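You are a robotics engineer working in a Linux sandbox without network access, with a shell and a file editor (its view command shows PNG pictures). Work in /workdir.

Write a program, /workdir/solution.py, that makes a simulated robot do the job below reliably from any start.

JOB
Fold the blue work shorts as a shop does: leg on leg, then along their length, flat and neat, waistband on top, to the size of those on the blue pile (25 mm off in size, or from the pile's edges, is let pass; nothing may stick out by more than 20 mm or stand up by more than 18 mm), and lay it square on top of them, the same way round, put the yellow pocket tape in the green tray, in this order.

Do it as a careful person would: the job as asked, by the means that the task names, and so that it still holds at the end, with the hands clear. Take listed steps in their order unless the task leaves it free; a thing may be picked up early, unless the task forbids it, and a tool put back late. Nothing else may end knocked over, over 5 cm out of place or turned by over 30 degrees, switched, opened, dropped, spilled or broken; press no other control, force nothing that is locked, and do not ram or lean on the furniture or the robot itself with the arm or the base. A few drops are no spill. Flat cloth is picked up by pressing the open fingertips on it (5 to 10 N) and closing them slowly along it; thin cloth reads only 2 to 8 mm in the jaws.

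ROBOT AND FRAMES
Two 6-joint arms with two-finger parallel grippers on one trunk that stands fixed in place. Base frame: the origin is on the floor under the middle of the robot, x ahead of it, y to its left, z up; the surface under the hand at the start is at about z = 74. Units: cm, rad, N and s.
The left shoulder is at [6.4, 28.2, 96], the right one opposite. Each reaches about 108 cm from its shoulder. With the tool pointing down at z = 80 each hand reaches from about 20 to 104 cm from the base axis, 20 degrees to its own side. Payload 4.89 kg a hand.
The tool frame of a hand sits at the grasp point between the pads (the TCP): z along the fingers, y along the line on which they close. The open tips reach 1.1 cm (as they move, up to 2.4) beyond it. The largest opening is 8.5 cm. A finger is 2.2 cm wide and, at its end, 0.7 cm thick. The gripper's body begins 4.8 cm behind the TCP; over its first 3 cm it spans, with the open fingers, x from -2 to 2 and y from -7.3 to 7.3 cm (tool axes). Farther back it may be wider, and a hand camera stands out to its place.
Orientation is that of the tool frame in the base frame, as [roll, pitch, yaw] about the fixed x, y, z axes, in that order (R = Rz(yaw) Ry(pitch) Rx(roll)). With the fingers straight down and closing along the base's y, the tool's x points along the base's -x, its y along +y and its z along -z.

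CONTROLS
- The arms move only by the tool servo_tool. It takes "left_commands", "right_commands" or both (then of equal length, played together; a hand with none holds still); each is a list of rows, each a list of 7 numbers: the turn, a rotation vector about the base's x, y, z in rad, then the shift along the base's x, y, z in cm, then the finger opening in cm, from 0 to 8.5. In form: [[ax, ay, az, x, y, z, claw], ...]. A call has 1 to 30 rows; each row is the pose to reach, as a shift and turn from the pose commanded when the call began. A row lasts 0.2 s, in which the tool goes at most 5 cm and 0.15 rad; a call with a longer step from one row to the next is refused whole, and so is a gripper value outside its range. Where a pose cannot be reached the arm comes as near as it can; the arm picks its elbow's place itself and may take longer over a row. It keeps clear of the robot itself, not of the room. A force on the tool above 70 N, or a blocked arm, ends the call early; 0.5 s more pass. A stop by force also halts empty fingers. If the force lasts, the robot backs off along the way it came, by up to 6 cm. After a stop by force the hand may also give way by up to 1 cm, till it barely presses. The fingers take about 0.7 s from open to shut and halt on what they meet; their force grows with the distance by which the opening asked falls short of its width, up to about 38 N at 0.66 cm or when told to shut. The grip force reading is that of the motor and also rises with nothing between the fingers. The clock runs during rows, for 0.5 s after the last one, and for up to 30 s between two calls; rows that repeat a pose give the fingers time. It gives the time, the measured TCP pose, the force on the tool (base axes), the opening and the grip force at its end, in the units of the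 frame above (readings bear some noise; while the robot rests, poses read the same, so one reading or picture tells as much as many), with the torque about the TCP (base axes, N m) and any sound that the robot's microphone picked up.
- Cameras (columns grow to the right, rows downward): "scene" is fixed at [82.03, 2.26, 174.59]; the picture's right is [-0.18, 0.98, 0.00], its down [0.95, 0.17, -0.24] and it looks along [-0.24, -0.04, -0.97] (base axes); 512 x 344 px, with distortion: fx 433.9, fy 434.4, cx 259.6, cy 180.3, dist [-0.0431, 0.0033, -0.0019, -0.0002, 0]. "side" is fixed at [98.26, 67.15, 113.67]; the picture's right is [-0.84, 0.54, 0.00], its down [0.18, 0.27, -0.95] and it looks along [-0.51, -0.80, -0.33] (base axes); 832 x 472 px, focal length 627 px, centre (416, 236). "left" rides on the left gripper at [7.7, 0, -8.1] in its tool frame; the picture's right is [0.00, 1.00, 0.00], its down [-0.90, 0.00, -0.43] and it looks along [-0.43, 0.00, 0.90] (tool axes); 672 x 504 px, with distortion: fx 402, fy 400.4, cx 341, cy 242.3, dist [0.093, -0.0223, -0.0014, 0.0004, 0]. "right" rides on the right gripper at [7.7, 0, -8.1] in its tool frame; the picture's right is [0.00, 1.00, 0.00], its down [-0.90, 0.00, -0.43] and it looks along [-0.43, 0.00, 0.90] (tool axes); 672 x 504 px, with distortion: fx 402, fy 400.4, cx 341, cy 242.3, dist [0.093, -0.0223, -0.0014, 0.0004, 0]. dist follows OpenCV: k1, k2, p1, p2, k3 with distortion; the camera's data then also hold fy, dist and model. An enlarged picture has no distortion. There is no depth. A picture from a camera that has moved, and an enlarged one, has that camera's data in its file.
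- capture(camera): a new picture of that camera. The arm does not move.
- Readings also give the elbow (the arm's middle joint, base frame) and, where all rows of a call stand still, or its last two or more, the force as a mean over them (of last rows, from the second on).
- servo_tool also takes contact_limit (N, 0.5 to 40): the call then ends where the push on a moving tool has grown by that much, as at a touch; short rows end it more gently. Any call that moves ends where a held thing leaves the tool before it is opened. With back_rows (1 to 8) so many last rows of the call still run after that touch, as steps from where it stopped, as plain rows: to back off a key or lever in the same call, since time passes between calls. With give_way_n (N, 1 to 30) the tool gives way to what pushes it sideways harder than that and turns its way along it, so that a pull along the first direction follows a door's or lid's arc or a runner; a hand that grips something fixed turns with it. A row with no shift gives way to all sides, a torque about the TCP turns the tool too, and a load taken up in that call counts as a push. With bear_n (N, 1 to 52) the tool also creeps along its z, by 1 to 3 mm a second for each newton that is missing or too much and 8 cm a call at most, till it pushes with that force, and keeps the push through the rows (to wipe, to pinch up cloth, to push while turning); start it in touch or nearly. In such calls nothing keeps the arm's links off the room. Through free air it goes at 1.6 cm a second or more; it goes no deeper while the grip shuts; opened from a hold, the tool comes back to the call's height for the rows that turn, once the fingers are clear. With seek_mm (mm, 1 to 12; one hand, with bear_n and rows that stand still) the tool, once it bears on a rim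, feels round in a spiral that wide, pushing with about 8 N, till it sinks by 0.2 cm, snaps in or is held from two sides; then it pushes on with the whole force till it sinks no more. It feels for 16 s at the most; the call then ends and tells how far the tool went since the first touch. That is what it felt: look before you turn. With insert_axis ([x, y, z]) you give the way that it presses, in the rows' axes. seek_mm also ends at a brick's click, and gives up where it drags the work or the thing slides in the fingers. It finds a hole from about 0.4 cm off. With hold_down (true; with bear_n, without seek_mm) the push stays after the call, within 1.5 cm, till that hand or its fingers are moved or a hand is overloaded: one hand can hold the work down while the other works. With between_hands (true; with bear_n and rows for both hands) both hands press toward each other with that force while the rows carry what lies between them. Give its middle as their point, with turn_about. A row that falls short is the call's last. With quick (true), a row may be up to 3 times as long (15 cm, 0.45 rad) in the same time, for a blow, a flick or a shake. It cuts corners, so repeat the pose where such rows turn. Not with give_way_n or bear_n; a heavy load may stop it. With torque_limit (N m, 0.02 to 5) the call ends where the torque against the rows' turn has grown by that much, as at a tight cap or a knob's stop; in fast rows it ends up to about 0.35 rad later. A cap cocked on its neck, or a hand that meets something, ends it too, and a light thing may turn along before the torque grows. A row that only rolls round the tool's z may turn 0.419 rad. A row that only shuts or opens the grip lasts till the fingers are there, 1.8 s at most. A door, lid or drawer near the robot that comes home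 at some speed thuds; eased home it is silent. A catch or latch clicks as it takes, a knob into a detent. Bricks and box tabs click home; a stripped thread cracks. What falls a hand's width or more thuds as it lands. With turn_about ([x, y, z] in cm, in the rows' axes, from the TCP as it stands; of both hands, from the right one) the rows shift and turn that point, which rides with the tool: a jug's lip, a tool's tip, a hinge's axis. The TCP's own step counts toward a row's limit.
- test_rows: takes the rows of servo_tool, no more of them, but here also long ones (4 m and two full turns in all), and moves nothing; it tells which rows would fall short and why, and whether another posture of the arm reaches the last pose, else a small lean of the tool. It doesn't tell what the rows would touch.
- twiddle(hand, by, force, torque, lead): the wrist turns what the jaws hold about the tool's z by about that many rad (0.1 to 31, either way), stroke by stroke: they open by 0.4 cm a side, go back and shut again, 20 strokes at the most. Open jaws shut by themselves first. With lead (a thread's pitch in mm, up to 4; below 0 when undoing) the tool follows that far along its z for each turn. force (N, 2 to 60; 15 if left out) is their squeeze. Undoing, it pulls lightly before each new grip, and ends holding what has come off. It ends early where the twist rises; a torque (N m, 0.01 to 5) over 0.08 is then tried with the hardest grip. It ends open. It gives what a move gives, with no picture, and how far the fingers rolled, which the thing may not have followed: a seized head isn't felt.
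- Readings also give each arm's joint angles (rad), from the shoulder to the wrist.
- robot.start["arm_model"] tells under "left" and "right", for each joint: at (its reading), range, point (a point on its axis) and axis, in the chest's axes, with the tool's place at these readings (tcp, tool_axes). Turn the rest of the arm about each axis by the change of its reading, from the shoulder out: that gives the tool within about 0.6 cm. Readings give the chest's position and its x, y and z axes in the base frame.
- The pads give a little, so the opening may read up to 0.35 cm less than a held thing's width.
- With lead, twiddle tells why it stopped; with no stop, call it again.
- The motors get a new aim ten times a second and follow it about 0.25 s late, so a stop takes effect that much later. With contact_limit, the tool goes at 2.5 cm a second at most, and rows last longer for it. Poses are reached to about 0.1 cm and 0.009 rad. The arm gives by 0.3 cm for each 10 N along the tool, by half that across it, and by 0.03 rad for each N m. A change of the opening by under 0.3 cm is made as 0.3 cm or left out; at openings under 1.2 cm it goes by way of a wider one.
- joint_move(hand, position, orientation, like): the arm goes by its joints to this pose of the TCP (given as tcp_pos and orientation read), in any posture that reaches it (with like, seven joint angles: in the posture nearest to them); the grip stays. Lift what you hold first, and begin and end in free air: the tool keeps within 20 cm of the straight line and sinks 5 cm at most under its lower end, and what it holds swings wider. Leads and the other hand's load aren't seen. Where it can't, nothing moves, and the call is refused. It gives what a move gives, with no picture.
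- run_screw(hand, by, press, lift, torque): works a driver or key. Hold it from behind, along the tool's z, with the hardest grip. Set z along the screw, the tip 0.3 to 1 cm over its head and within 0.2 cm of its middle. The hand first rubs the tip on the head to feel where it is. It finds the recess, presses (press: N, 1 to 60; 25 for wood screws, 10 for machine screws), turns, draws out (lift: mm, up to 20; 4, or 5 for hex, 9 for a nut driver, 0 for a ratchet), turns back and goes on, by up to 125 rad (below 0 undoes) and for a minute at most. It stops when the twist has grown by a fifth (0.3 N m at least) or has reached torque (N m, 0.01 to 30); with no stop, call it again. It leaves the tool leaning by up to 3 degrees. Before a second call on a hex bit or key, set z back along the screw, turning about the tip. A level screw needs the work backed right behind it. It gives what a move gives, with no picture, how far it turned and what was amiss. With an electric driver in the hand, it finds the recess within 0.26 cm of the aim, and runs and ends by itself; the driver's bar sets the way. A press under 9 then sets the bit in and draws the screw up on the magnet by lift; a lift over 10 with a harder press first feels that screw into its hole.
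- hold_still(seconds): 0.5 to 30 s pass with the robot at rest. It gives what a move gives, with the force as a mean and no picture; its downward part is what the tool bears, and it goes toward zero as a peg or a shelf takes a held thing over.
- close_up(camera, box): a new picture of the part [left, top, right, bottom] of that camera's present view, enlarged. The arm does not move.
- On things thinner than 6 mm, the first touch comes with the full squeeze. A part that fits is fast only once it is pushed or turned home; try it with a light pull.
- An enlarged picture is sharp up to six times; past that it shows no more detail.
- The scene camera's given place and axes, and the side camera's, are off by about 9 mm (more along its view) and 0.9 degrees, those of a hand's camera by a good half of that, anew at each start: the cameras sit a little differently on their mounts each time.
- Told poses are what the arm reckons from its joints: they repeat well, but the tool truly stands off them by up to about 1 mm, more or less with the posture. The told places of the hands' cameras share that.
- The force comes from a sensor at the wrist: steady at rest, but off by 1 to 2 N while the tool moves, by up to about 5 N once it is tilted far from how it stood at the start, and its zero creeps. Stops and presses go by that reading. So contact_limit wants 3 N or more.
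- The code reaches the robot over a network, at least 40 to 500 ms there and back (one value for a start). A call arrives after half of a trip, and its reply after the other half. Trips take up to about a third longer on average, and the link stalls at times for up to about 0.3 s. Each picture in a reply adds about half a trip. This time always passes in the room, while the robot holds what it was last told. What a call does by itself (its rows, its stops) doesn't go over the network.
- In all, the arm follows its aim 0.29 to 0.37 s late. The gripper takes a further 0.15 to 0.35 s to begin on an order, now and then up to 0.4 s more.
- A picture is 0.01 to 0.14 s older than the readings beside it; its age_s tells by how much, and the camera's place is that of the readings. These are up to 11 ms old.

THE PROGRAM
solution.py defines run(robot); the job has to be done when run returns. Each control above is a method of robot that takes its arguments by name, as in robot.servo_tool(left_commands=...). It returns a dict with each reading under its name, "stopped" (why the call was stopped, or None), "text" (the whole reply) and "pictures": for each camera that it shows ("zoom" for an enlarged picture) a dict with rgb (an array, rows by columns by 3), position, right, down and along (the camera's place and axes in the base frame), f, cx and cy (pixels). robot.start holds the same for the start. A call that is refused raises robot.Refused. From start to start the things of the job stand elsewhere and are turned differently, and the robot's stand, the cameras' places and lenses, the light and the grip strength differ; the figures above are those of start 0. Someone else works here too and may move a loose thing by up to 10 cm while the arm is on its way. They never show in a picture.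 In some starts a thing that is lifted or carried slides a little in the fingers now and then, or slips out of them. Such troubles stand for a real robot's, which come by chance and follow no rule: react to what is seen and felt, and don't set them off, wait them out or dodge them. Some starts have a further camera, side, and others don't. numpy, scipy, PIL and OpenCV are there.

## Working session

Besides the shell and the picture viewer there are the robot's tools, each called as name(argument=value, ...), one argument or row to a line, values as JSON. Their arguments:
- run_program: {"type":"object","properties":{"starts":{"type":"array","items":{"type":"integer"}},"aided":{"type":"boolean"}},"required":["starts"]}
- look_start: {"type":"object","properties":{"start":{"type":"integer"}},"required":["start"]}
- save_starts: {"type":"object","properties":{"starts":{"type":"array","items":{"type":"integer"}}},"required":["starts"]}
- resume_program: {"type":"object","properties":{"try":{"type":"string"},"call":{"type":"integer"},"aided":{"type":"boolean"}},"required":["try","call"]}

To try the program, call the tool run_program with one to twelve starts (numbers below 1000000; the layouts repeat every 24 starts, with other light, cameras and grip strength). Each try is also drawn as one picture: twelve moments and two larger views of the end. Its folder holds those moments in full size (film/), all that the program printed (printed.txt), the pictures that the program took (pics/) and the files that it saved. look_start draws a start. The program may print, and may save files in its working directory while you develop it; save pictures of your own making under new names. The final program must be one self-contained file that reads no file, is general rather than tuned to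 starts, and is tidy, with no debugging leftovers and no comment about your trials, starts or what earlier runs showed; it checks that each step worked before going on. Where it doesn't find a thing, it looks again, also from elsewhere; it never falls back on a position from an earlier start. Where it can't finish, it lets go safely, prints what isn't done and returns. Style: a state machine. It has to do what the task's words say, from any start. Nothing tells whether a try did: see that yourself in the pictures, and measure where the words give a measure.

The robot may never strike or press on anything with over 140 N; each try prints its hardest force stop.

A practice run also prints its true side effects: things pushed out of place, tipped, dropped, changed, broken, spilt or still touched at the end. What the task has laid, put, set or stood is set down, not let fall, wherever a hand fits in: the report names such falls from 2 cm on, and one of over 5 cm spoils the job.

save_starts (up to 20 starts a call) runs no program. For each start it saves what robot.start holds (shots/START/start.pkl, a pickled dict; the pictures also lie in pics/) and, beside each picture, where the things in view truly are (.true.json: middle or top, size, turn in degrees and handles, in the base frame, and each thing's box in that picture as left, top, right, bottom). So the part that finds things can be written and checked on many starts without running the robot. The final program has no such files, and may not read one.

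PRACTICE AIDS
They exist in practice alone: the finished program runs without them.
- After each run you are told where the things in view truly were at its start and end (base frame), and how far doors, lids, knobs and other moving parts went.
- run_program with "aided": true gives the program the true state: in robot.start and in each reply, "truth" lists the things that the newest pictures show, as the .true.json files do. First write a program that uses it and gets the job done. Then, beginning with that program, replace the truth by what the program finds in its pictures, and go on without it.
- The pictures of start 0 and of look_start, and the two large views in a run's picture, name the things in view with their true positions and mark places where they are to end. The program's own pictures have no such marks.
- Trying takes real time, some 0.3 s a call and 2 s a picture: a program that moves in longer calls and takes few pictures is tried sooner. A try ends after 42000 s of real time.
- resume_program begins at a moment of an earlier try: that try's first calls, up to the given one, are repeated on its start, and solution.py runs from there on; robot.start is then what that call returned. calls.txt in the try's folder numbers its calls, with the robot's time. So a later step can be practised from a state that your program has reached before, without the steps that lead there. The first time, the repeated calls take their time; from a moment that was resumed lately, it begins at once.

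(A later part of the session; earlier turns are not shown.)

```bash
cd /workdir/dev; wc -l core.py job.py; cat core.py
```

```text
  733 core.py
  952 job.py
 1685 total
"""Folds the work shorts onto their pile, then puts the pocket tape in the tray.

Lengths are in cm and angles in degrees, in the robot's base frame.
"""
from collections import Counter, namedtuple
from enum import Enum, auto
from itertools import product

import cv2
import numpy as np
from scipy.ndimage import map_coordinates
from scipy.optimize import least_squares
from scipy.spatial.transform import Rotation

HANDS = ("left", "right")
SIDE = {"left": 1.0, "right": -1.0}
OTHER = {"left": "right", "right": "left"}
TABLE_Z = 74.0
UP = np.array([0.0, 0.0, 1.0])
DOWN = np.diag([-1.0, 1.0, -1.0])
WIDE = 8.5
FINGERTIP = 2.4
HAND_CORNERS = np.array([(10.0, -2.0, -8.1), (10.0, 2.0, -8.1), *product((-2.0, 2.0), (-7.3, 7.3), (-4.8,))])

WAIST, BAND, RISE, HIP, LENGTH = 37.6, 4.0, 28.7, 27.3, 46.5
HALF_SHORTS = np.array([(0.0, 0.0), (0.0, WAIST / 2), (-27.0, HIP), (-LENGTH, 29.7), (-LENGTH, 5.5), (-RISE, 0.0)])
HALF_WIDTHS = ((-2.0, 18.9), (-12.0, 22.8), (-21.0, 25.0))
TAPE_LABEL_Z = TABLE_Z + 2.6
TAPE_GRIP_Z = TABLE_Z + 2.5
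TRAY_MIDDLE_Z = TABLE_Z + 1.2
TRAY_OUTLINE = np.array([(-7.0, -4.3), (7.0, -4.3), (7.0, 4.3), (-7.0, 4.3)])
PILE_SIZE = np.array([26.9, 30.6])
PILE_TOP = TABLE_Z + 3.2
PILE_OUTLINE = np.array([(0.0, -0.2), (26.9, 0.0), (26.9, 19.0), (23.0, 19.0), (19.4, 21.2), (19.4, 28.8),
                         (18.0, 28.9), (17.9, 30.4), (4.0, 29.0), (0.0, 27.3)])


# ---------------------------------------------------------------- geometry

def first(items):
    """The first item that is there, or None."""
    return next((item for item in items if item is not None), None)


def unit(v):
    v = np.asarray(v, float)
    return v / max(np.linalg.norm(v), 1e-9)


def dist(a, b):
    return float(np.linalg.norm(np.asarray(a, float) - b))


def mix(a, b, share):
    return a + share * (b - a)


def heading(v):
    return float(np.degrees(np.arctan2(v[1], v[0])))


def direction(degrees):
    return np.array([np.cos(np.radians(degrees)), np.sin(np.radians(degrees))])


def left_of(v):
    return np.array([-v[1], v[0]])


def wrap(degrees, period=360.0):
    return (degrees + period / 2) % period - period / 2


def at(xy, z):
    return np.array([xy[0], xy[1], z], float)


def turn(axis, degrees):
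    return Rotation.from_rotvec(unit(axis) * np.radians(degrees)).as_matrix()


def tool(yaw, tilt=0.0, towards=None):
    """Fingers down and turned by yaw, then their tips swung by tilt towards a heading."""
    axis = at(-left_of(direction(yaw if towards is None else towards)), 0.0)
    return turn(axis, tilt) @ turn(UP, yaw) @ DOWN


def finger_reach(opening):
    """How far the fingertips stand beyond the TCP."""
    return FINGERTIP - 0.017 * opening ** 2


class Arm:
    """Closed-form reach and link positions of one arm."""

    OFFSET, UPPER, FORE, WRIST, TOOL = 13.3, 42.5, 39.2, 10.0, 24.2

    def __init__(self, start, hand):
        self.side = SIDE[hand]
        self.base = np.add(start["arm_model"][hand]["point"][0], start["chest position"])

    def azimuth(self, pos):
        d = np.asarray(pos[:2], float) - self.base[:2]
        return heading(d) + self.side * np.degrees(np.arcsin(self.OFFSET / max(np.linalg.norm(d), 14.0)))

    def wrist(self, pos, rot):
        centre = pos - self.TOOL * rot[:, 2]
        normal = at(left_of(direction(self.azimuth(centre))), 0.0)
        axis = unit(np.cross(rot[:, 2], normal))
        return centre, normal, axis, centre - self.WRIST * axis + self.side * self.OFFSET * normal

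    def roll(self, pose):
        """How far the last joint is turned from the middle of its range."""
        axis = self.wrist(pose.pos, pose.rot)[2]
        return heading((-axis @ pose.rot[:, 0], axis @ pose.rot[:, 1]))

    def reaches(self, pos, rot, spare=1.5):
        _, normal, axis, wrist = self.wrist(pos, rot)
        return (17.0 < dist(wrist, self.base) < self.UPPER + self.FORE - spare
                and abs(normal @ rot[:, 2]) < 0.9 and axis @ rot[:, 0] < 0.9)

    def within(self, pos, rot, spare=1.5):
        """The place, drawn in or out as far as the reach asks."""
        to_base = (self.base - pos)[:2]
        step = at(unit(to_base) * np.sign(np.linalg.norm(to_base) - 55.0), 0.0)
        return next((pos + k * step for k in range(13) if self.reaches(pos + k * step, rot, spare)), pos)

    def leaning_path(self, tips, rot, spare=1.5):
        """Poses with the shut fingertips at the tips, all swung out or in from rot as little as the reach asks.

        A pose is raised a little where the hand's body would touch the table.
        """
        axis = at(-left_of(direction(self.azimuth(tips[-1]))), 0.0)
        for tilt in sorted(np.arange(-50.0, 100.0, 2.5), key=abs):
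            leaned = turn(axis, tilt) @ rot
            places = np.array(tips) - FINGERTIP * leaned[:, 2]
            raised = np.maximum(TABLE_Z + 0.8 - places[:, 2] - (HAND_CORNERS @ leaned[2]).min(), 0.0)
            places[:, 2] += raised
            if leaned[2, 2] < 0.2 and raised.max() < 4.5 and all(self.reaches(pos, leaned, spare) for pos in places[::-1]):
                return [Pose(pos, leaned) for pos in places]
        return None

    def leaning(self, tip, rot):
        return first(self.leaning_path([tip], rot) or [])

    def spheres(self, pos, rot):
        """Centres and radii of balls that cover the arm and its hand."""
        centre, normal, axis, wrist = self.wrist(pos, rot)
        line, span = unit(wrist - self.base), dist(wrist, self.base)
        along = (self.UPPER ** 2 - self.FORE ** 2 + span ** 2) / (2 * span)
        elbow = self.base + along * line + np.sqrt(max(self.UPPER ** 2 - along ** 2, 0)) * np.cross(line, normal)
        inward = -self.side * self.OFFSET * normal
        links = [(self.base + inward, elbow + inward, 7.5), (elbow + inward, elbow, 7.5), (elbow, wrist, 6.5),
                 (wrist, wrist + inward, 6.5), (wrist + inward - 3 * axis, centre, 6.5),
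                 (centre - 3 * rot[:, 2], pos - 12 * rot[:, 2], 6.0),
                 (pos + rot @ [0, -5, -7], pos + rot @ [0, 5, -7], 4.0),
                 (pos + rot @ [0, -4, -1], pos + rot @ [0, 4, -1], 3.0),
                 (pos + rot @ [4, 0, -12], pos + rot @ [8, 0, -9], 4.0)]
        parts = [np.linspace([*a, r], [*b, r], int(dist(a, b) / 3) + 2) for a, b, r in links]
        return np.vstack(parts)


# ---------------------------------------------------------------- motion

class Trouble(Exception):
    """A step did not go as planned; the state machine decides how to go on."""


class Pose(namedtuple("Pose", "pos rot grip", defaults=(None, None, None))):

    @property
    def tip(self):
        return self.pos + FINGERTIP * self.rot[:, 2]


class Move:
    """Rows of 0.2 s for one or both hands, put together leg by leg and then played."""

    def __init__(self, body):
        self.body = body
        self.rows = [dict(body.aim)]
        self.hands = set()

    def end(self, hand):
        return self.rows[-1][hand]

    def to(self, goals, step=4.5, rows=1, smooth=False):
        """A leg to the goals, as straight as the reach allows; what a goal leaves out stays as it is."""
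        legs = {}
        for hand, goal in goals.items():
            start = self.end(hand)
            shift = np.zeros(3) if goal.pos is None else goal.pos - start.pos
            spin = np.zeros(3) if goal.rot is None else Rotation.from_matrix(goal.rot @ start.rot.T).as_rotvec()
            legs[hand] = start, shift, spin, 0.0 if goal.grip is None else goal.grip - start.grip
            rows = max(rows, np.linalg.norm(shift) / step, np.linalg.norm(spin) / (0.03 * max(step, 4.5)))
        count = int(np.ceil(rows * (1.5 if smooth else 1.0) - 1e-6))
        for s in np.arange(1, count + 1) / count:
            s = s * s * (3 - 2 * s) if smooth else s
            row = dict(self.rows[-1])
            for hand, (start, shift, spin, widen) in legs.items():
                pos, rot = start.pos + s * shift, Rotation.from_rotvec(s * spin).as_matrix() @ start.rot
                row[hand] = Pose(self.body.arm[hand].within(pos, rot, 0.5) if s < 1.0 else pos, rot, start.grip + s * widen)
            self.rows.append(row)
        self.hands.update(goals)
        return self

    def shift(self, hands, by, grip=None, **pace):
        return self.to({h: Pose(self.end(h).pos + by, None, grip) for h in hands}, **pace)

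    def wait(self, hands, rows, grip=None):
        """Stays in place but for a hair's breadth, as rows that stand still would each wait for the fingers."""
        for row in range(rows):
            self.to({h: Pose(self.end(h).pos + (0.12 * (-1) ** row, 0.0, 0.0), None,
                             None if grip is None else mix(self.end(h).grip, grip, 1 / (rows - row))) for h in hands})
        return self

    def run(self, **options):
        stopped = self.play(**options)
        if stopped:
            raise Trouble(stopped)

    def play(self, **options):
        """Returns why the robot stopped early, or None."""
        body, todo = self.body, self.rows[1:]
        while todo:
            rows = {h: np.array([self.command(body.aim[h], row[h]) for row in todo[:30]]) for h in self.hands}
            turned = np.max([np.linalg.norm(r[:, :3], axis=1) for r in rows.values()], axis=0)
            count = max(int(np.cumprod(turned < 2.0).sum()), 1)
            steps = np.vstack([np.diff(r[:count], axis=0, prepend=0.0) for r in rows.values()])
            quick = np.linalg.norm(steps[:, 3:6], axis=1).max() > 4.98 or np.linalg.norm(steps[:, :3], axis=1).max() > 0.149
            commands = {h + "_commands": np.round(r[:count], 4).tolist() for h, r in rows.items()}
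            body.state = body.robot.servo_tool(**commands, **options, **({"quick": True} if quick else {}))
            last, todo = todo[count - 1], todo[count:]
            for hand in self.hands:
                body.aim[hand] = Pose(body.pos(hand), body.rot(hand), last[hand].grip)
            if body.state["stopped"]:
                return body.state["stopped"]
            if any(dist(body.pos(h), last[h].pos) > 2.5 or dist(body.rot(h), last[h].rot) > 0.12 for h in self.hands):
                return "an arm fell short"
        return None

    @staticmethod
    def command(base, pose):
        return [*Rotation.from_matrix(pose.rot @ base.rot.T).as_rotvec(), *(pose.pos - base.pos), np.clip(pose.grip, 0.0, WIDE)]


class Body:
    """The robot's two hands: where they are, and what they see."""

    CAMERA = np.array([7.7, 0.0, -8.1])
    SIGHT = 21.0

    def __init__(self, robot):
        self.robot = robot
        self.state = robot.start
        self.arm = {h: Arm(robot.start, h) for h in HANDS}
        self.mounting = {}
        self.aim = {h: Pose(self.pos(h), self.rot(h), WIDE if self.opening(h) > 1.6 else 0.0) for h in HANDS}

    def pos(self, hand):
        return np.array(self.state[hand + "_tcp_pos"], float)

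    def rot(self, hand):
        return Rotation.from_euler("xyz", self.state[hand + "_orientation"]).as_matrix()

    def opening(self, hand):
        return self.state[hand + "_opening"]

    def move(self):
        return Move(self)

    def gap(self, poses):
        """The least distance between the two arms."""
        a, b = (self.arm[h].spheres(poses[h].pos, poses[h].rot) for h in HANDS)
        return float((np.linalg.norm(a[:, None, :3] - b[:, :3], axis=2) - a[:, None, 3] - b[:, 3]).min())

    def viewpoint(self, hand, target, distance, yaw=None):
        """The most upright pose from which the camera sees a place on the table clear of the fingers."""
        arm = self.arm[hand]
        azimuth = arm.azimuth(target)
        side = at(left_of(direction(azimuth if yaw is None else yaw)), 0.0)
        for slant in np.radians(sorted(np.arange(-40.0, 70.0, 4.0), key=lambda s: abs(s - 1.0))):
            sight = at(np.sin(slant) * direction(azimuth), -np.cos(slant))
            y = unit(side - (side @ sight) * sight)
            z = turn(y, self.SIGHT) @ sight
            rot = np.column_stack([np.cross(y, z), y, z])
            pos = at(target, TABLE_Z) - distance * sight - rot @ self.CAMERA
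            if arm.reaches(pos, rot):
                return Pose(pos, rot, WIDE)
        raise Trouble("no view of that place")

    def capture(self, camera):
        """A picture, with the parts that the robot itself hides marked."""
        pic = remounted(self.robot.capture(camera=camera)["pictures"][camera], self.mounting.get(camera, np.zeros(6)))
        hidden = robot_mask(pic, camera, {h: (self.arm[h], self.pos(h), self.rot(h), self.opening(h)) for h in HANDS})
        return {**pic, "camera": camera, "hidden": hidden}


# ---------------------------------------------------------------- pictures

def camera_axes(pic):
    return np.array([pic["right"], pic["down"], pic["along"]], float).T


def remounted(pic, error):
    """The picture with its camera shifted and turned by the error, in the camera's own axes."""
    axes = camera_axes(pic)
    right, down, along = (axes @ Rotation.from_rotvec(error[3:], degrees=True).as_matrix()).T
    return {**pic, "position": pic["position"] + axes @ error[:3], "right": right, "down": down, "along": along}


def mounting_error(sightings):
    """The camera's error that makes its sightings of one mark agree, and the worst miss that is left."""
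    def misses(x):
        found = []
        for pic, point in sightings:
            moved = remounted(pic, x[:6])
            ray = camera_axes(moved) @ camera_axes(pic).T @ (point - pic["position"])
            found.append((moved["position"] + ray * (point[2] - moved["position"][2]) / ray[2])[:2] - x[6:])
        return np.ravel(found)

    fit = least_squares(lambda x: np.r_[misses(x) / 0.15, x[:6] / 0.5], np.r_[np.zeros(6), sightings[-1][1][:2]]).x
    return fit[:6], np.abs(misses(fit)).max()


def project(pic, points):
    d = np.asarray(points, np.float32) - np.float32(pic["position"])
    depth = d @ np.float32(pic["along"])
    safe = np.maximum(depth, 0.5)
    x, y = d @ np.float32(pic["right"]) / safe, d @ np.float32(pic["down"]) / safe
    k1, k2, p1, p2, _ = pic.get("dist", np.zeros(5))
    r2 = np.minimum(x * x + y * y, 1.5)
    gain = 1 + r2 * (k1 + r2 * k2)
    u = pic["cx"] + pic["f"] * (x * gain + 2 * p1 * x * y + p2 * (r2 + 2 * x * x))
    v = pic["cy"] + pic.get("fy", pic["f"]) * (y * gain + 2 * p2 * x * y + p1 * (r2 + 2 * y * y))
    return np.stack([u, v], -1).astype(np.float32), depth


def robot_mask(pic, camera, hands):
    mask = np.zeros(pic["rgb"].shape[:2], np.uint8)
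    for hand, (arm, pos, rot, opening) in hands.items():
        if hand == camera:
            for side in (-1, 1):
                inner, end = opening / 2 - 0.5, finger_reach(opening) + 0.3
                finger = [(x, side * y, z) for x in (-1.65, 1.65) for y, z in
                          ((inner, end), (inner + 2.0, end), (inner + 4.1, -3.5), (inner - 0.6, -5.0), (inner + 4.1, -5.0))]
                pixels, _ = project(pic, pos + np.array(finger) @ rot.T)
< truncated lines 352-445 >
...loth(self):
        return (self.seen & (self.blue - 0.2 * self.light > 0.3) & (self.blue > -0.1) & (self.light < -0.3)
                & (self.green < 0.72 * self.blue + 0.08))

    def yellow(self):
        return self.seen & (self.blue < -0.55) & (self.green < 0.1) & (self.green > -0.31) & (self.light > -0.9)

    def tray(self):
        return self.seen & (self.green > 0.4) & (self.green - self.blue > 0.3)


def cloth_in(views):
    """Cells that some view shows as cloth and none as bare table."""
    return np.any([v.cloth() for v in views], axis=0) & ~np.any([v.table() for v in views], axis=0)


def best_span(values):
    """First and last index of the run with the largest sum."""
    total = np.r_[0.0, np.cumsum(values)]
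    last = int(np.argmax(total - np.minimum.accumulate(total)))
    return int(np.argmin(total[:last + 1])), last


def best_path(gain, bend):
    """For each row the column of the path that gathers the most gain, where a step sideways costs bend."""
    total, steps = gain[0], []
    for row in gain[1:]:
        ways = np.array([np.r_[-np.inf, total[:-1]] - bend, total, np.r_[total[1:], -np.inf] - bend])
        total = ways.max(0) + row
        steps.append(ways.argmax(0) - 1)
    path = [int(total.argmax())]
    for step in steps[::-1]:
        path.insert(0, path[0] + step[path[0]])
    return np.arange(len(gain)), np.array(path)


class Table:
    """The rectangle of the table top; inward points from its near edge to its far edge."""

    def __init__(self, views):
        votes = np.zeros(Grid.SHAPE, np.float32)
        for v in views:
            plain = v.table()
            votes += np.where(plain, np.clip(1.4 + 5 * v.light, -0.3, 1), np.where(v.cloth() | v.tray(), -0.05, -1.0)) * v.seen
        votes = np.clip(votes, -1, 1) - 0.02
        parts = Grid.blobs(Grid.morph(votes > 0.5, cv2.MORPH_OPEN, 1.5), 1500.0)
        if not parts:
            raise Trouble("the table is not in view")
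        (cx, cy), (w, h), angle = cv2.minAreaRect(Grid.outline(parts[0]).astype(np.float32))
        angle += 90.0 if w > h else 0.0
        angle += 180.0 if direction(angle) @ (cx, cy) < 0 else 0.0
        fits = [self.fit(votes, np.array([cx, cy]), angle + change) for change in np.arange(-6.0, 6.1, 0.5)]
        _, self.yaw, self.middle, self.half = max(fits, key=lambda f: f[0])
        self.yaw = wrap(self.yaw)
        self.inward = direction(self.yaw)
        self.across = left_of(self.inward)
        self.mask = self.clearance(Grid.XY) > 0.0

    @staticmethod
    def fit(votes, middle, yaw):
        steps = np.arange(-80.0, 80.0, 0.5)
        axes = np.array([direction(yaw), left_of(direction(yaw))])
        cut = Grid.read(votes, middle + steps[:, None, None] * axes[0] + steps[None, :, None] * axes[1])
        rows, cols = (130, 190), (90, 230)
        for _ in range(3):
            rows = best_span(cut[:, cols[0]:cols[1]].sum(1))
            cols = best_span(cut[rows[0]:rows[1]].sum(0))
        spans = np.array([rows, cols]) * 0.5 - 80.25
        return cut[rows[0]:rows[1], cols[0]:cols[1]].sum(), yaw, middle + spans.mean(1) @ axes, np.diff(spans)[:, 0] / 2

    def clearance(self, xy):
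        """How far a point lies inside the nearest edge."""
        d = np.asarray(xy) - self.middle
        return np.minimum(self.half[0] - np.abs(d @ self.inward), self.half[1] - np.abs(d @ self.across))


def inward_at(mask, point, radius=5.0):
    inside = Grid.XY[mask]
    return unit(inside[np.linalg.norm(inside - point, axis=1) < radius].mean(0) - point)


def corners(mask, radius=4.0):
    """Convex corners of an outline, the sharpest first, as (tip, inward direction, opening angle)."""
    size = 2 * int(radius / Grid.CELL) + 1
    disc = cv2.getStructuringElement(cv2.MORPH_ELLIPSE, (size, size)).astype(np.float32)
    line = Grid.outline(mask)
    angle = 360.0 * Grid.read(cv2.filter2D(mask.astype(np.float32), -1, disc / disc.sum()), line)
    found = []
    for k in np.argsort(angle):
        if angle[k] > 150.0:
            break
        if all(dist(line[k], tip) > 1.5 * radius for tip, _, _ in found):
            found.append((line[k], inward_at(mask, line[k]), float(angle[k])))
    return found


class Frame:
    """Axes of a thing on the table: a runs along its length, b to the right of that."""

    def __init__(self, origin, yaw):
        self.origin, self.yaw = np.asarray(origin, float), yaw
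        self.a = direction(yaw)
        self.b = -left_of(self.a)

    def place(self, ab):
        return self.origin + np.asarray(ab, float) @ np.array([self.a, self.b])

    def local(self, xy):
        return (np.asarray(xy) - self.origin) @ np.array([self.a, self.b]).T

    def moved(self, ab):
        return Frame(self.place(ab), self.yaw)

    def along(self, points, weights=None):
        """The frame shifted sideways and turned so that its a axis runs through the points."""
        slope, offset = np.polyfit(*self.local(points).T, 1, w=weights)
        return Frame(self.place((0.0, offset)), self.yaw - np.degrees(np.arctan(slope)))


def patch(a_range, b_range, count=8):
    return np.array([(a, b) for a in np.linspace(*a_range, count) for b in np.linspace(*b_range, count)])


def line_between(start, end, spacing=0.5):
    return np.linspace(start, end, int(dist(start, end) / spacing) + 2)


def along_outline(polygon, spacing=1.0):
    return np.vstack([line_between(p, q, spacing)[:-1] for p, q in zip(polygon, np.roll(polygon, -1, axis=0))])


def whole_part(view, mask, table, least, most):
    """The largest part of the mask on the table, if its area is right and all of it is in the picture."""
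    parts = Grid.blobs(Grid.morph(mask & (table.clearance(Grid.XY) > -1.0), cv2.MORPH_CLOSE, 0.5), least)
    return next((part for part in parts if Grid.area(part) < most and view.seen[Grid.morph(part, cv2.MORPH_DILATE, 0.5)].all()), None)


def find_tape(pic, table):
    """The frame at the middle of the tape's round case, pointing to its one corner."""
    view = TopView(pic, TAPE_LABEL_Z, table.mask)
    part = whole_part(view, view.yellow(), table, 12.0, 50.0)
    if part is None or table.clearance(Grid.XY[part].mean(0)) < 1.0 or np.ptp(Grid.XY[part], axis=0).max() > 10.0:
        return None
    label = part & (view.light < -0.7) & (view.blue > -0.3)
    middle = Grid.XY[label if Grid.area(label) > 2.0 else part].mean(0)
    wall = (pic["position"][:2] - middle) * (TAPE_LABEL_Z - TABLE_Z) / (pic["position"][2] - TABLE_Z)
    return Frame(middle, heading(max(Grid.outline(part) - middle, key=lambda spoke: np.linalg.norm(spoke) - max(unit(spoke) @ wall, 0.0))))


def find_tray(pic, table):
    view = TopView(pic, TRAY_MIDDLE_Z, table.mask)
    part = whole_part(view, view.tray(), table, 70.0, 250.0)
    if part is None:
        return None
    middle, (w, h), angle = cv2.minAreaRect(Grid.outline(part).astype(np.float32))
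    return Frame(middle, angle + (90.0 if h > w else 0.0))


def find_pile(pics, table):
    """The pile's frame, from the corner where its fold meets its straight side."""
    views = [TopView(pic, PILE_TOP - 0.6, table.mask) for pic in pics]
    cloth = Grid.morph(cloth_in(views) & (table.clearance(Grid.XY) > -2.0), cv2.MORPH_CLOSE, 0.5)
    votes = np.where(cloth, 1.0, -1.0 * np.any([v.seen for v in views], axis=0)).astype(np.float32)[::4, ::4]
    middle, best = PILE_SIZE / 2, (-np.inf,)
    for yaw in range(0, 360, 6):
        shape = np.round(Frame((25, 25), yaw).place(PILE_OUTLINE - middle) * 16).astype(np.int32)
        inside = cv2.fillPoly(np.zeros((51, 51), np.uint8), [shape], 1, shift=4)
        ring = cv2.dilate(inside, np.ones((5, 5), np.uint8)) - inside
        score = cv2.filter2D(votes, -1, (inside / inside.sum() - ring / ring.sum()).astype(np.float32) / 2)
        cell = np.unravel_index(np.argmax(score), score.shape)
        best = max(best, (score[cell], yaw, *Grid.XY[::4, ::4][cell]))
    if best[0] < 0.76:
        return None
    outside, rim = Grid.outside(cloth), along_outline(PILE_OUTLINE) - middle
    start = np.array(best[1:])
    fit = least_squares(lambda p: outside(Frame(p[1:] + start[1:] - 10.0, p[0] + start[0] - 10.0).place(rim)), [10.0] * 3,
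                        loss="cauchy", f_scale=0.5, diff_step=0.01).x + start - 10.0
    return Frame(fit[1:], wrap(fit[0])).moved(-middle)


def far_edge(pic, pile, table):
    """How far the cloth reaches ahead, in lanes along the pile's length; NaN in lanes that are hidden."""
    view, ahead = TopView(pic, PILE_TOP, table.mask), np.arange(20.0, 40.0, 0.25)
    lanes = pile.place(np.dstack(np.meshgrid(ahead, np.arange(4.0, 14.1))))
    cloth, bare = Grid.read(view.cloth(), lanes) & (table.clearance(lanes) > 1.0), Grid.read(view.seen & ~view.cloth(), lanes)
    ends = np.cumsum(np.pad(cloth * 1.0 - bare, ((0, 0), (1, 0))), axis=1).argmax(1)
    return np.array([ahead[end - 1] if end and lane[end:end + 6].any() else np.nan for end, lane in zip(ends, bare | (table.clearance(lanes) < 1.0))])


def stack_fault(pic, pile, table):
    """What is amiss with the shorts on the pile, or None."""
    view = TopView(pic, PILE_TOP + 0.8, table.mask)
    shape = Grid.fill(pile.place(PILE_OUTLINE))
    unshaded = view.blue > 0.5 * np.median(view.blue[shape])
    cloth = Grid.morph(view.cloth() & unshaded & (table.clearance(Grid.XY) > 1.5), cv2.MORPH_OPEN, 0.5)
    stack = first(part for part in Grid.blobs(cloth, 300.0) if (part & shape).any())
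    if stack is None:
        raise Trouble("the pile is not in view")
    if np.max(np.abs(pile.local(Grid.XY[stack]) - PILE_SIZE / 2) - PILE_SIZE / 2) > 2.5 or Grid.depth(~shape)[stack].max() > 3.5:
        return "the shorts stick out over the pile"
    grey = Grid.sample(view.grey, pile.place(np.dstack(np.meshgrid(np.arange(3.25, 25.3, 0.25), np.arange(2.5, 15.6, 0.5)))))
    ridge = np.clip(grey[:, 3:-3] - np.maximum(grey[:, :-6], grey[:, 6:]), -0.05, 0.2)
    return "a fold runs across the top of the shorts" if ridge[best_path(ridge, 0.004)].mean() > 0.07 else None


class Shorts:
    """The shorts as they lie on the table, seen from above."""

    def __init__(self, views, mask):
        self.views, self.mask = views, mask
        self.outside = Grid.outside(mask)
        self.outline = Grid.outline(mask)
        self.middle = Grid.XY[mask].mean(0)
        self.area = Grid.area(mask)
        self.seen = np.any([view.seen for view in views], axis=0)

    def all_in_view(self, table):
        rim = Grid.morph(self.mask, cv2.MORPH_DILATE, 1.0) & ~self.mask & table.mask
        return bool(rim.any() and self.seen[rim].mean() > 0.95)

    def edge(self, start, way, most):
        """How far one goes from start before leaving the cloth."""
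        steps = np.arange(0.0, most, 0.1)
        inside = self.outside(start + steps[:, None] * way) < 0.0
        return most if inside.all() else float(steps[np.argmin(inside)])

    def farthest(self, way):
        return self.outline[np.argmax(self.outline @ way)]

    def two_corners(self, frame, flare):
        """The left and the right corner of the end that the frame points to; with more flare, ones farther to the sides."""
        return [self.farthest(frame.a - SIDE[h] * flare * frame.b) for h in HANDS]

    def notch(self, start, end):
        """How far the cloth's edge recedes from the line between two points."""
        return float(self.outside(line_between(mix(start, end, 0.25), mix(start, end, 0.75))).max())

    def trace(self, frame, length, stray):
        """Follows a stitched line back from the frame's origin; gives its points and how plain each is."""
        strip = frame.place(np.dstack(np.meshgrid(-np.arange(0.0, length, 0.5), np.arange(-stray - 0.5, stray + 0.51, 0.25), indexing="ij")))
        gain = 0.0
        for view in self.views:
            grey = Grid.sample(view.grey, strip)
            valley = np.minimum(grey[:, :-4], grey[:, 4:]) - grey[:, 2:-2]
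            faint = np.maximum(grey[:, :-4], grey[:, 4:]) - grey[:, 2:-2] < 0.2
            gain = np.maximum(gain, np.clip((valley - 0.008) / 0.018, 0.0, 1.4) * faint * Grid.read(view.seen, strip[:, 2:-2]))
        path = best_path(gain, 0.3)
        return strip[:, 2:-2][path], np.minimum(gain[path], 1.0)

    def centre_seam(self, guess):
        """The frame at the waist's end of the centre seam, and the crotch, of shorts that lie with their waist where the guess points."""
        for _ in range(2):
            left, right = self.two_corners(guess, 0.5)
            guess = Frame(mix(left, right, 0.5), heading(left - right) - 90.0)
        across = np.arange(-8.0, 8.1, 0.25)
        depths = np.array([15.0 + self.edge(guess.place((-15.0, b)), -guess.a, 25.0) for b in across])
        seam = Frame(guess.origin, heading(guess.origin - guess.place((-depths.min(), across[depths < depths.min() + 0.8].mean()))))
        points, plain = self.trace(seam.moved((-5.5, 0.0)), 20.0, 4.0)
        if plain.mean() > 0.6:
            seam = seam.along(points, plain + 0.01)
        top, crotch = (seam.place((start + way * self.edge(seam.place((start, 0.0)), way * seam.a, 20.0), 0.0)) for start, way in ((-8.0, 1.0), (-18.0, -1.0)))
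        return Frame(top, seam.yaw), crotch

    def widths(self, seam):
        """By how much each half is wider than a flat one, from the waist down to the hip."""
        return np.array([[8.0 + self.edge(seam.place((a, 8.0 * side)), side * seam.b, 26.0) - width
                          for a, width in HALF_WIDTHS] for side in (-1.0, 1.0)])

    def band(self, seam):
        """How far the waistband's stitching lies from the waist's edge: less than its depth where it is tucked under."""
        points, plain = self.trace(Frame(seam.place((-4.5, -14.0)), seam.yaw + 90.0), 28.0, 3.5)
        return float(-np.median(seam.local(points[14:-14])[:, 0])) if plain.mean() > 0.5 else BAND

    def doubled(self, guess):
        """The frame at the waist's end of the fold of shorts that lie leg on leg."""
        frame = guess
        for _ in range(2):
            starts = frame.place([(a, 10.0) for a in np.arange(-26.0, -3.9, 1.0)])
            rim = np.array([start - self.edge(start, -frame.b, 16.0) * frame.b for start in starts])
            frame = frame.along(rim, Grid.read(self.seen, rim - frame.b) + 0.01)
        ahead = np.median([self.edge(frame.place((-10.0, b)), frame.a, 18.0) for b in np.arange(2.0, 14.0)])
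        return frame.moved((ahead - 10.0, 0.0))

    def lacks(self, polygon, table):
        """How far the cloth falls short of a shape's outline, where that lies on the table."""
        rim = along_outline(polygon)
        rim = rim[(table.clearance(rim) > 1.5) & Grid.read(self.seen, rim)]
        return float(self.outside(rim).max()) if len(rim) else np.inf

    def beyond(self, polygon):
        """How far the cloth sticks out of a shape, and where."""
        out = Grid.read(Grid.depth(~Grid.fill(polygon)), self.outline)
        return float(out.max()), self.outline[np.argmax(out)]
```

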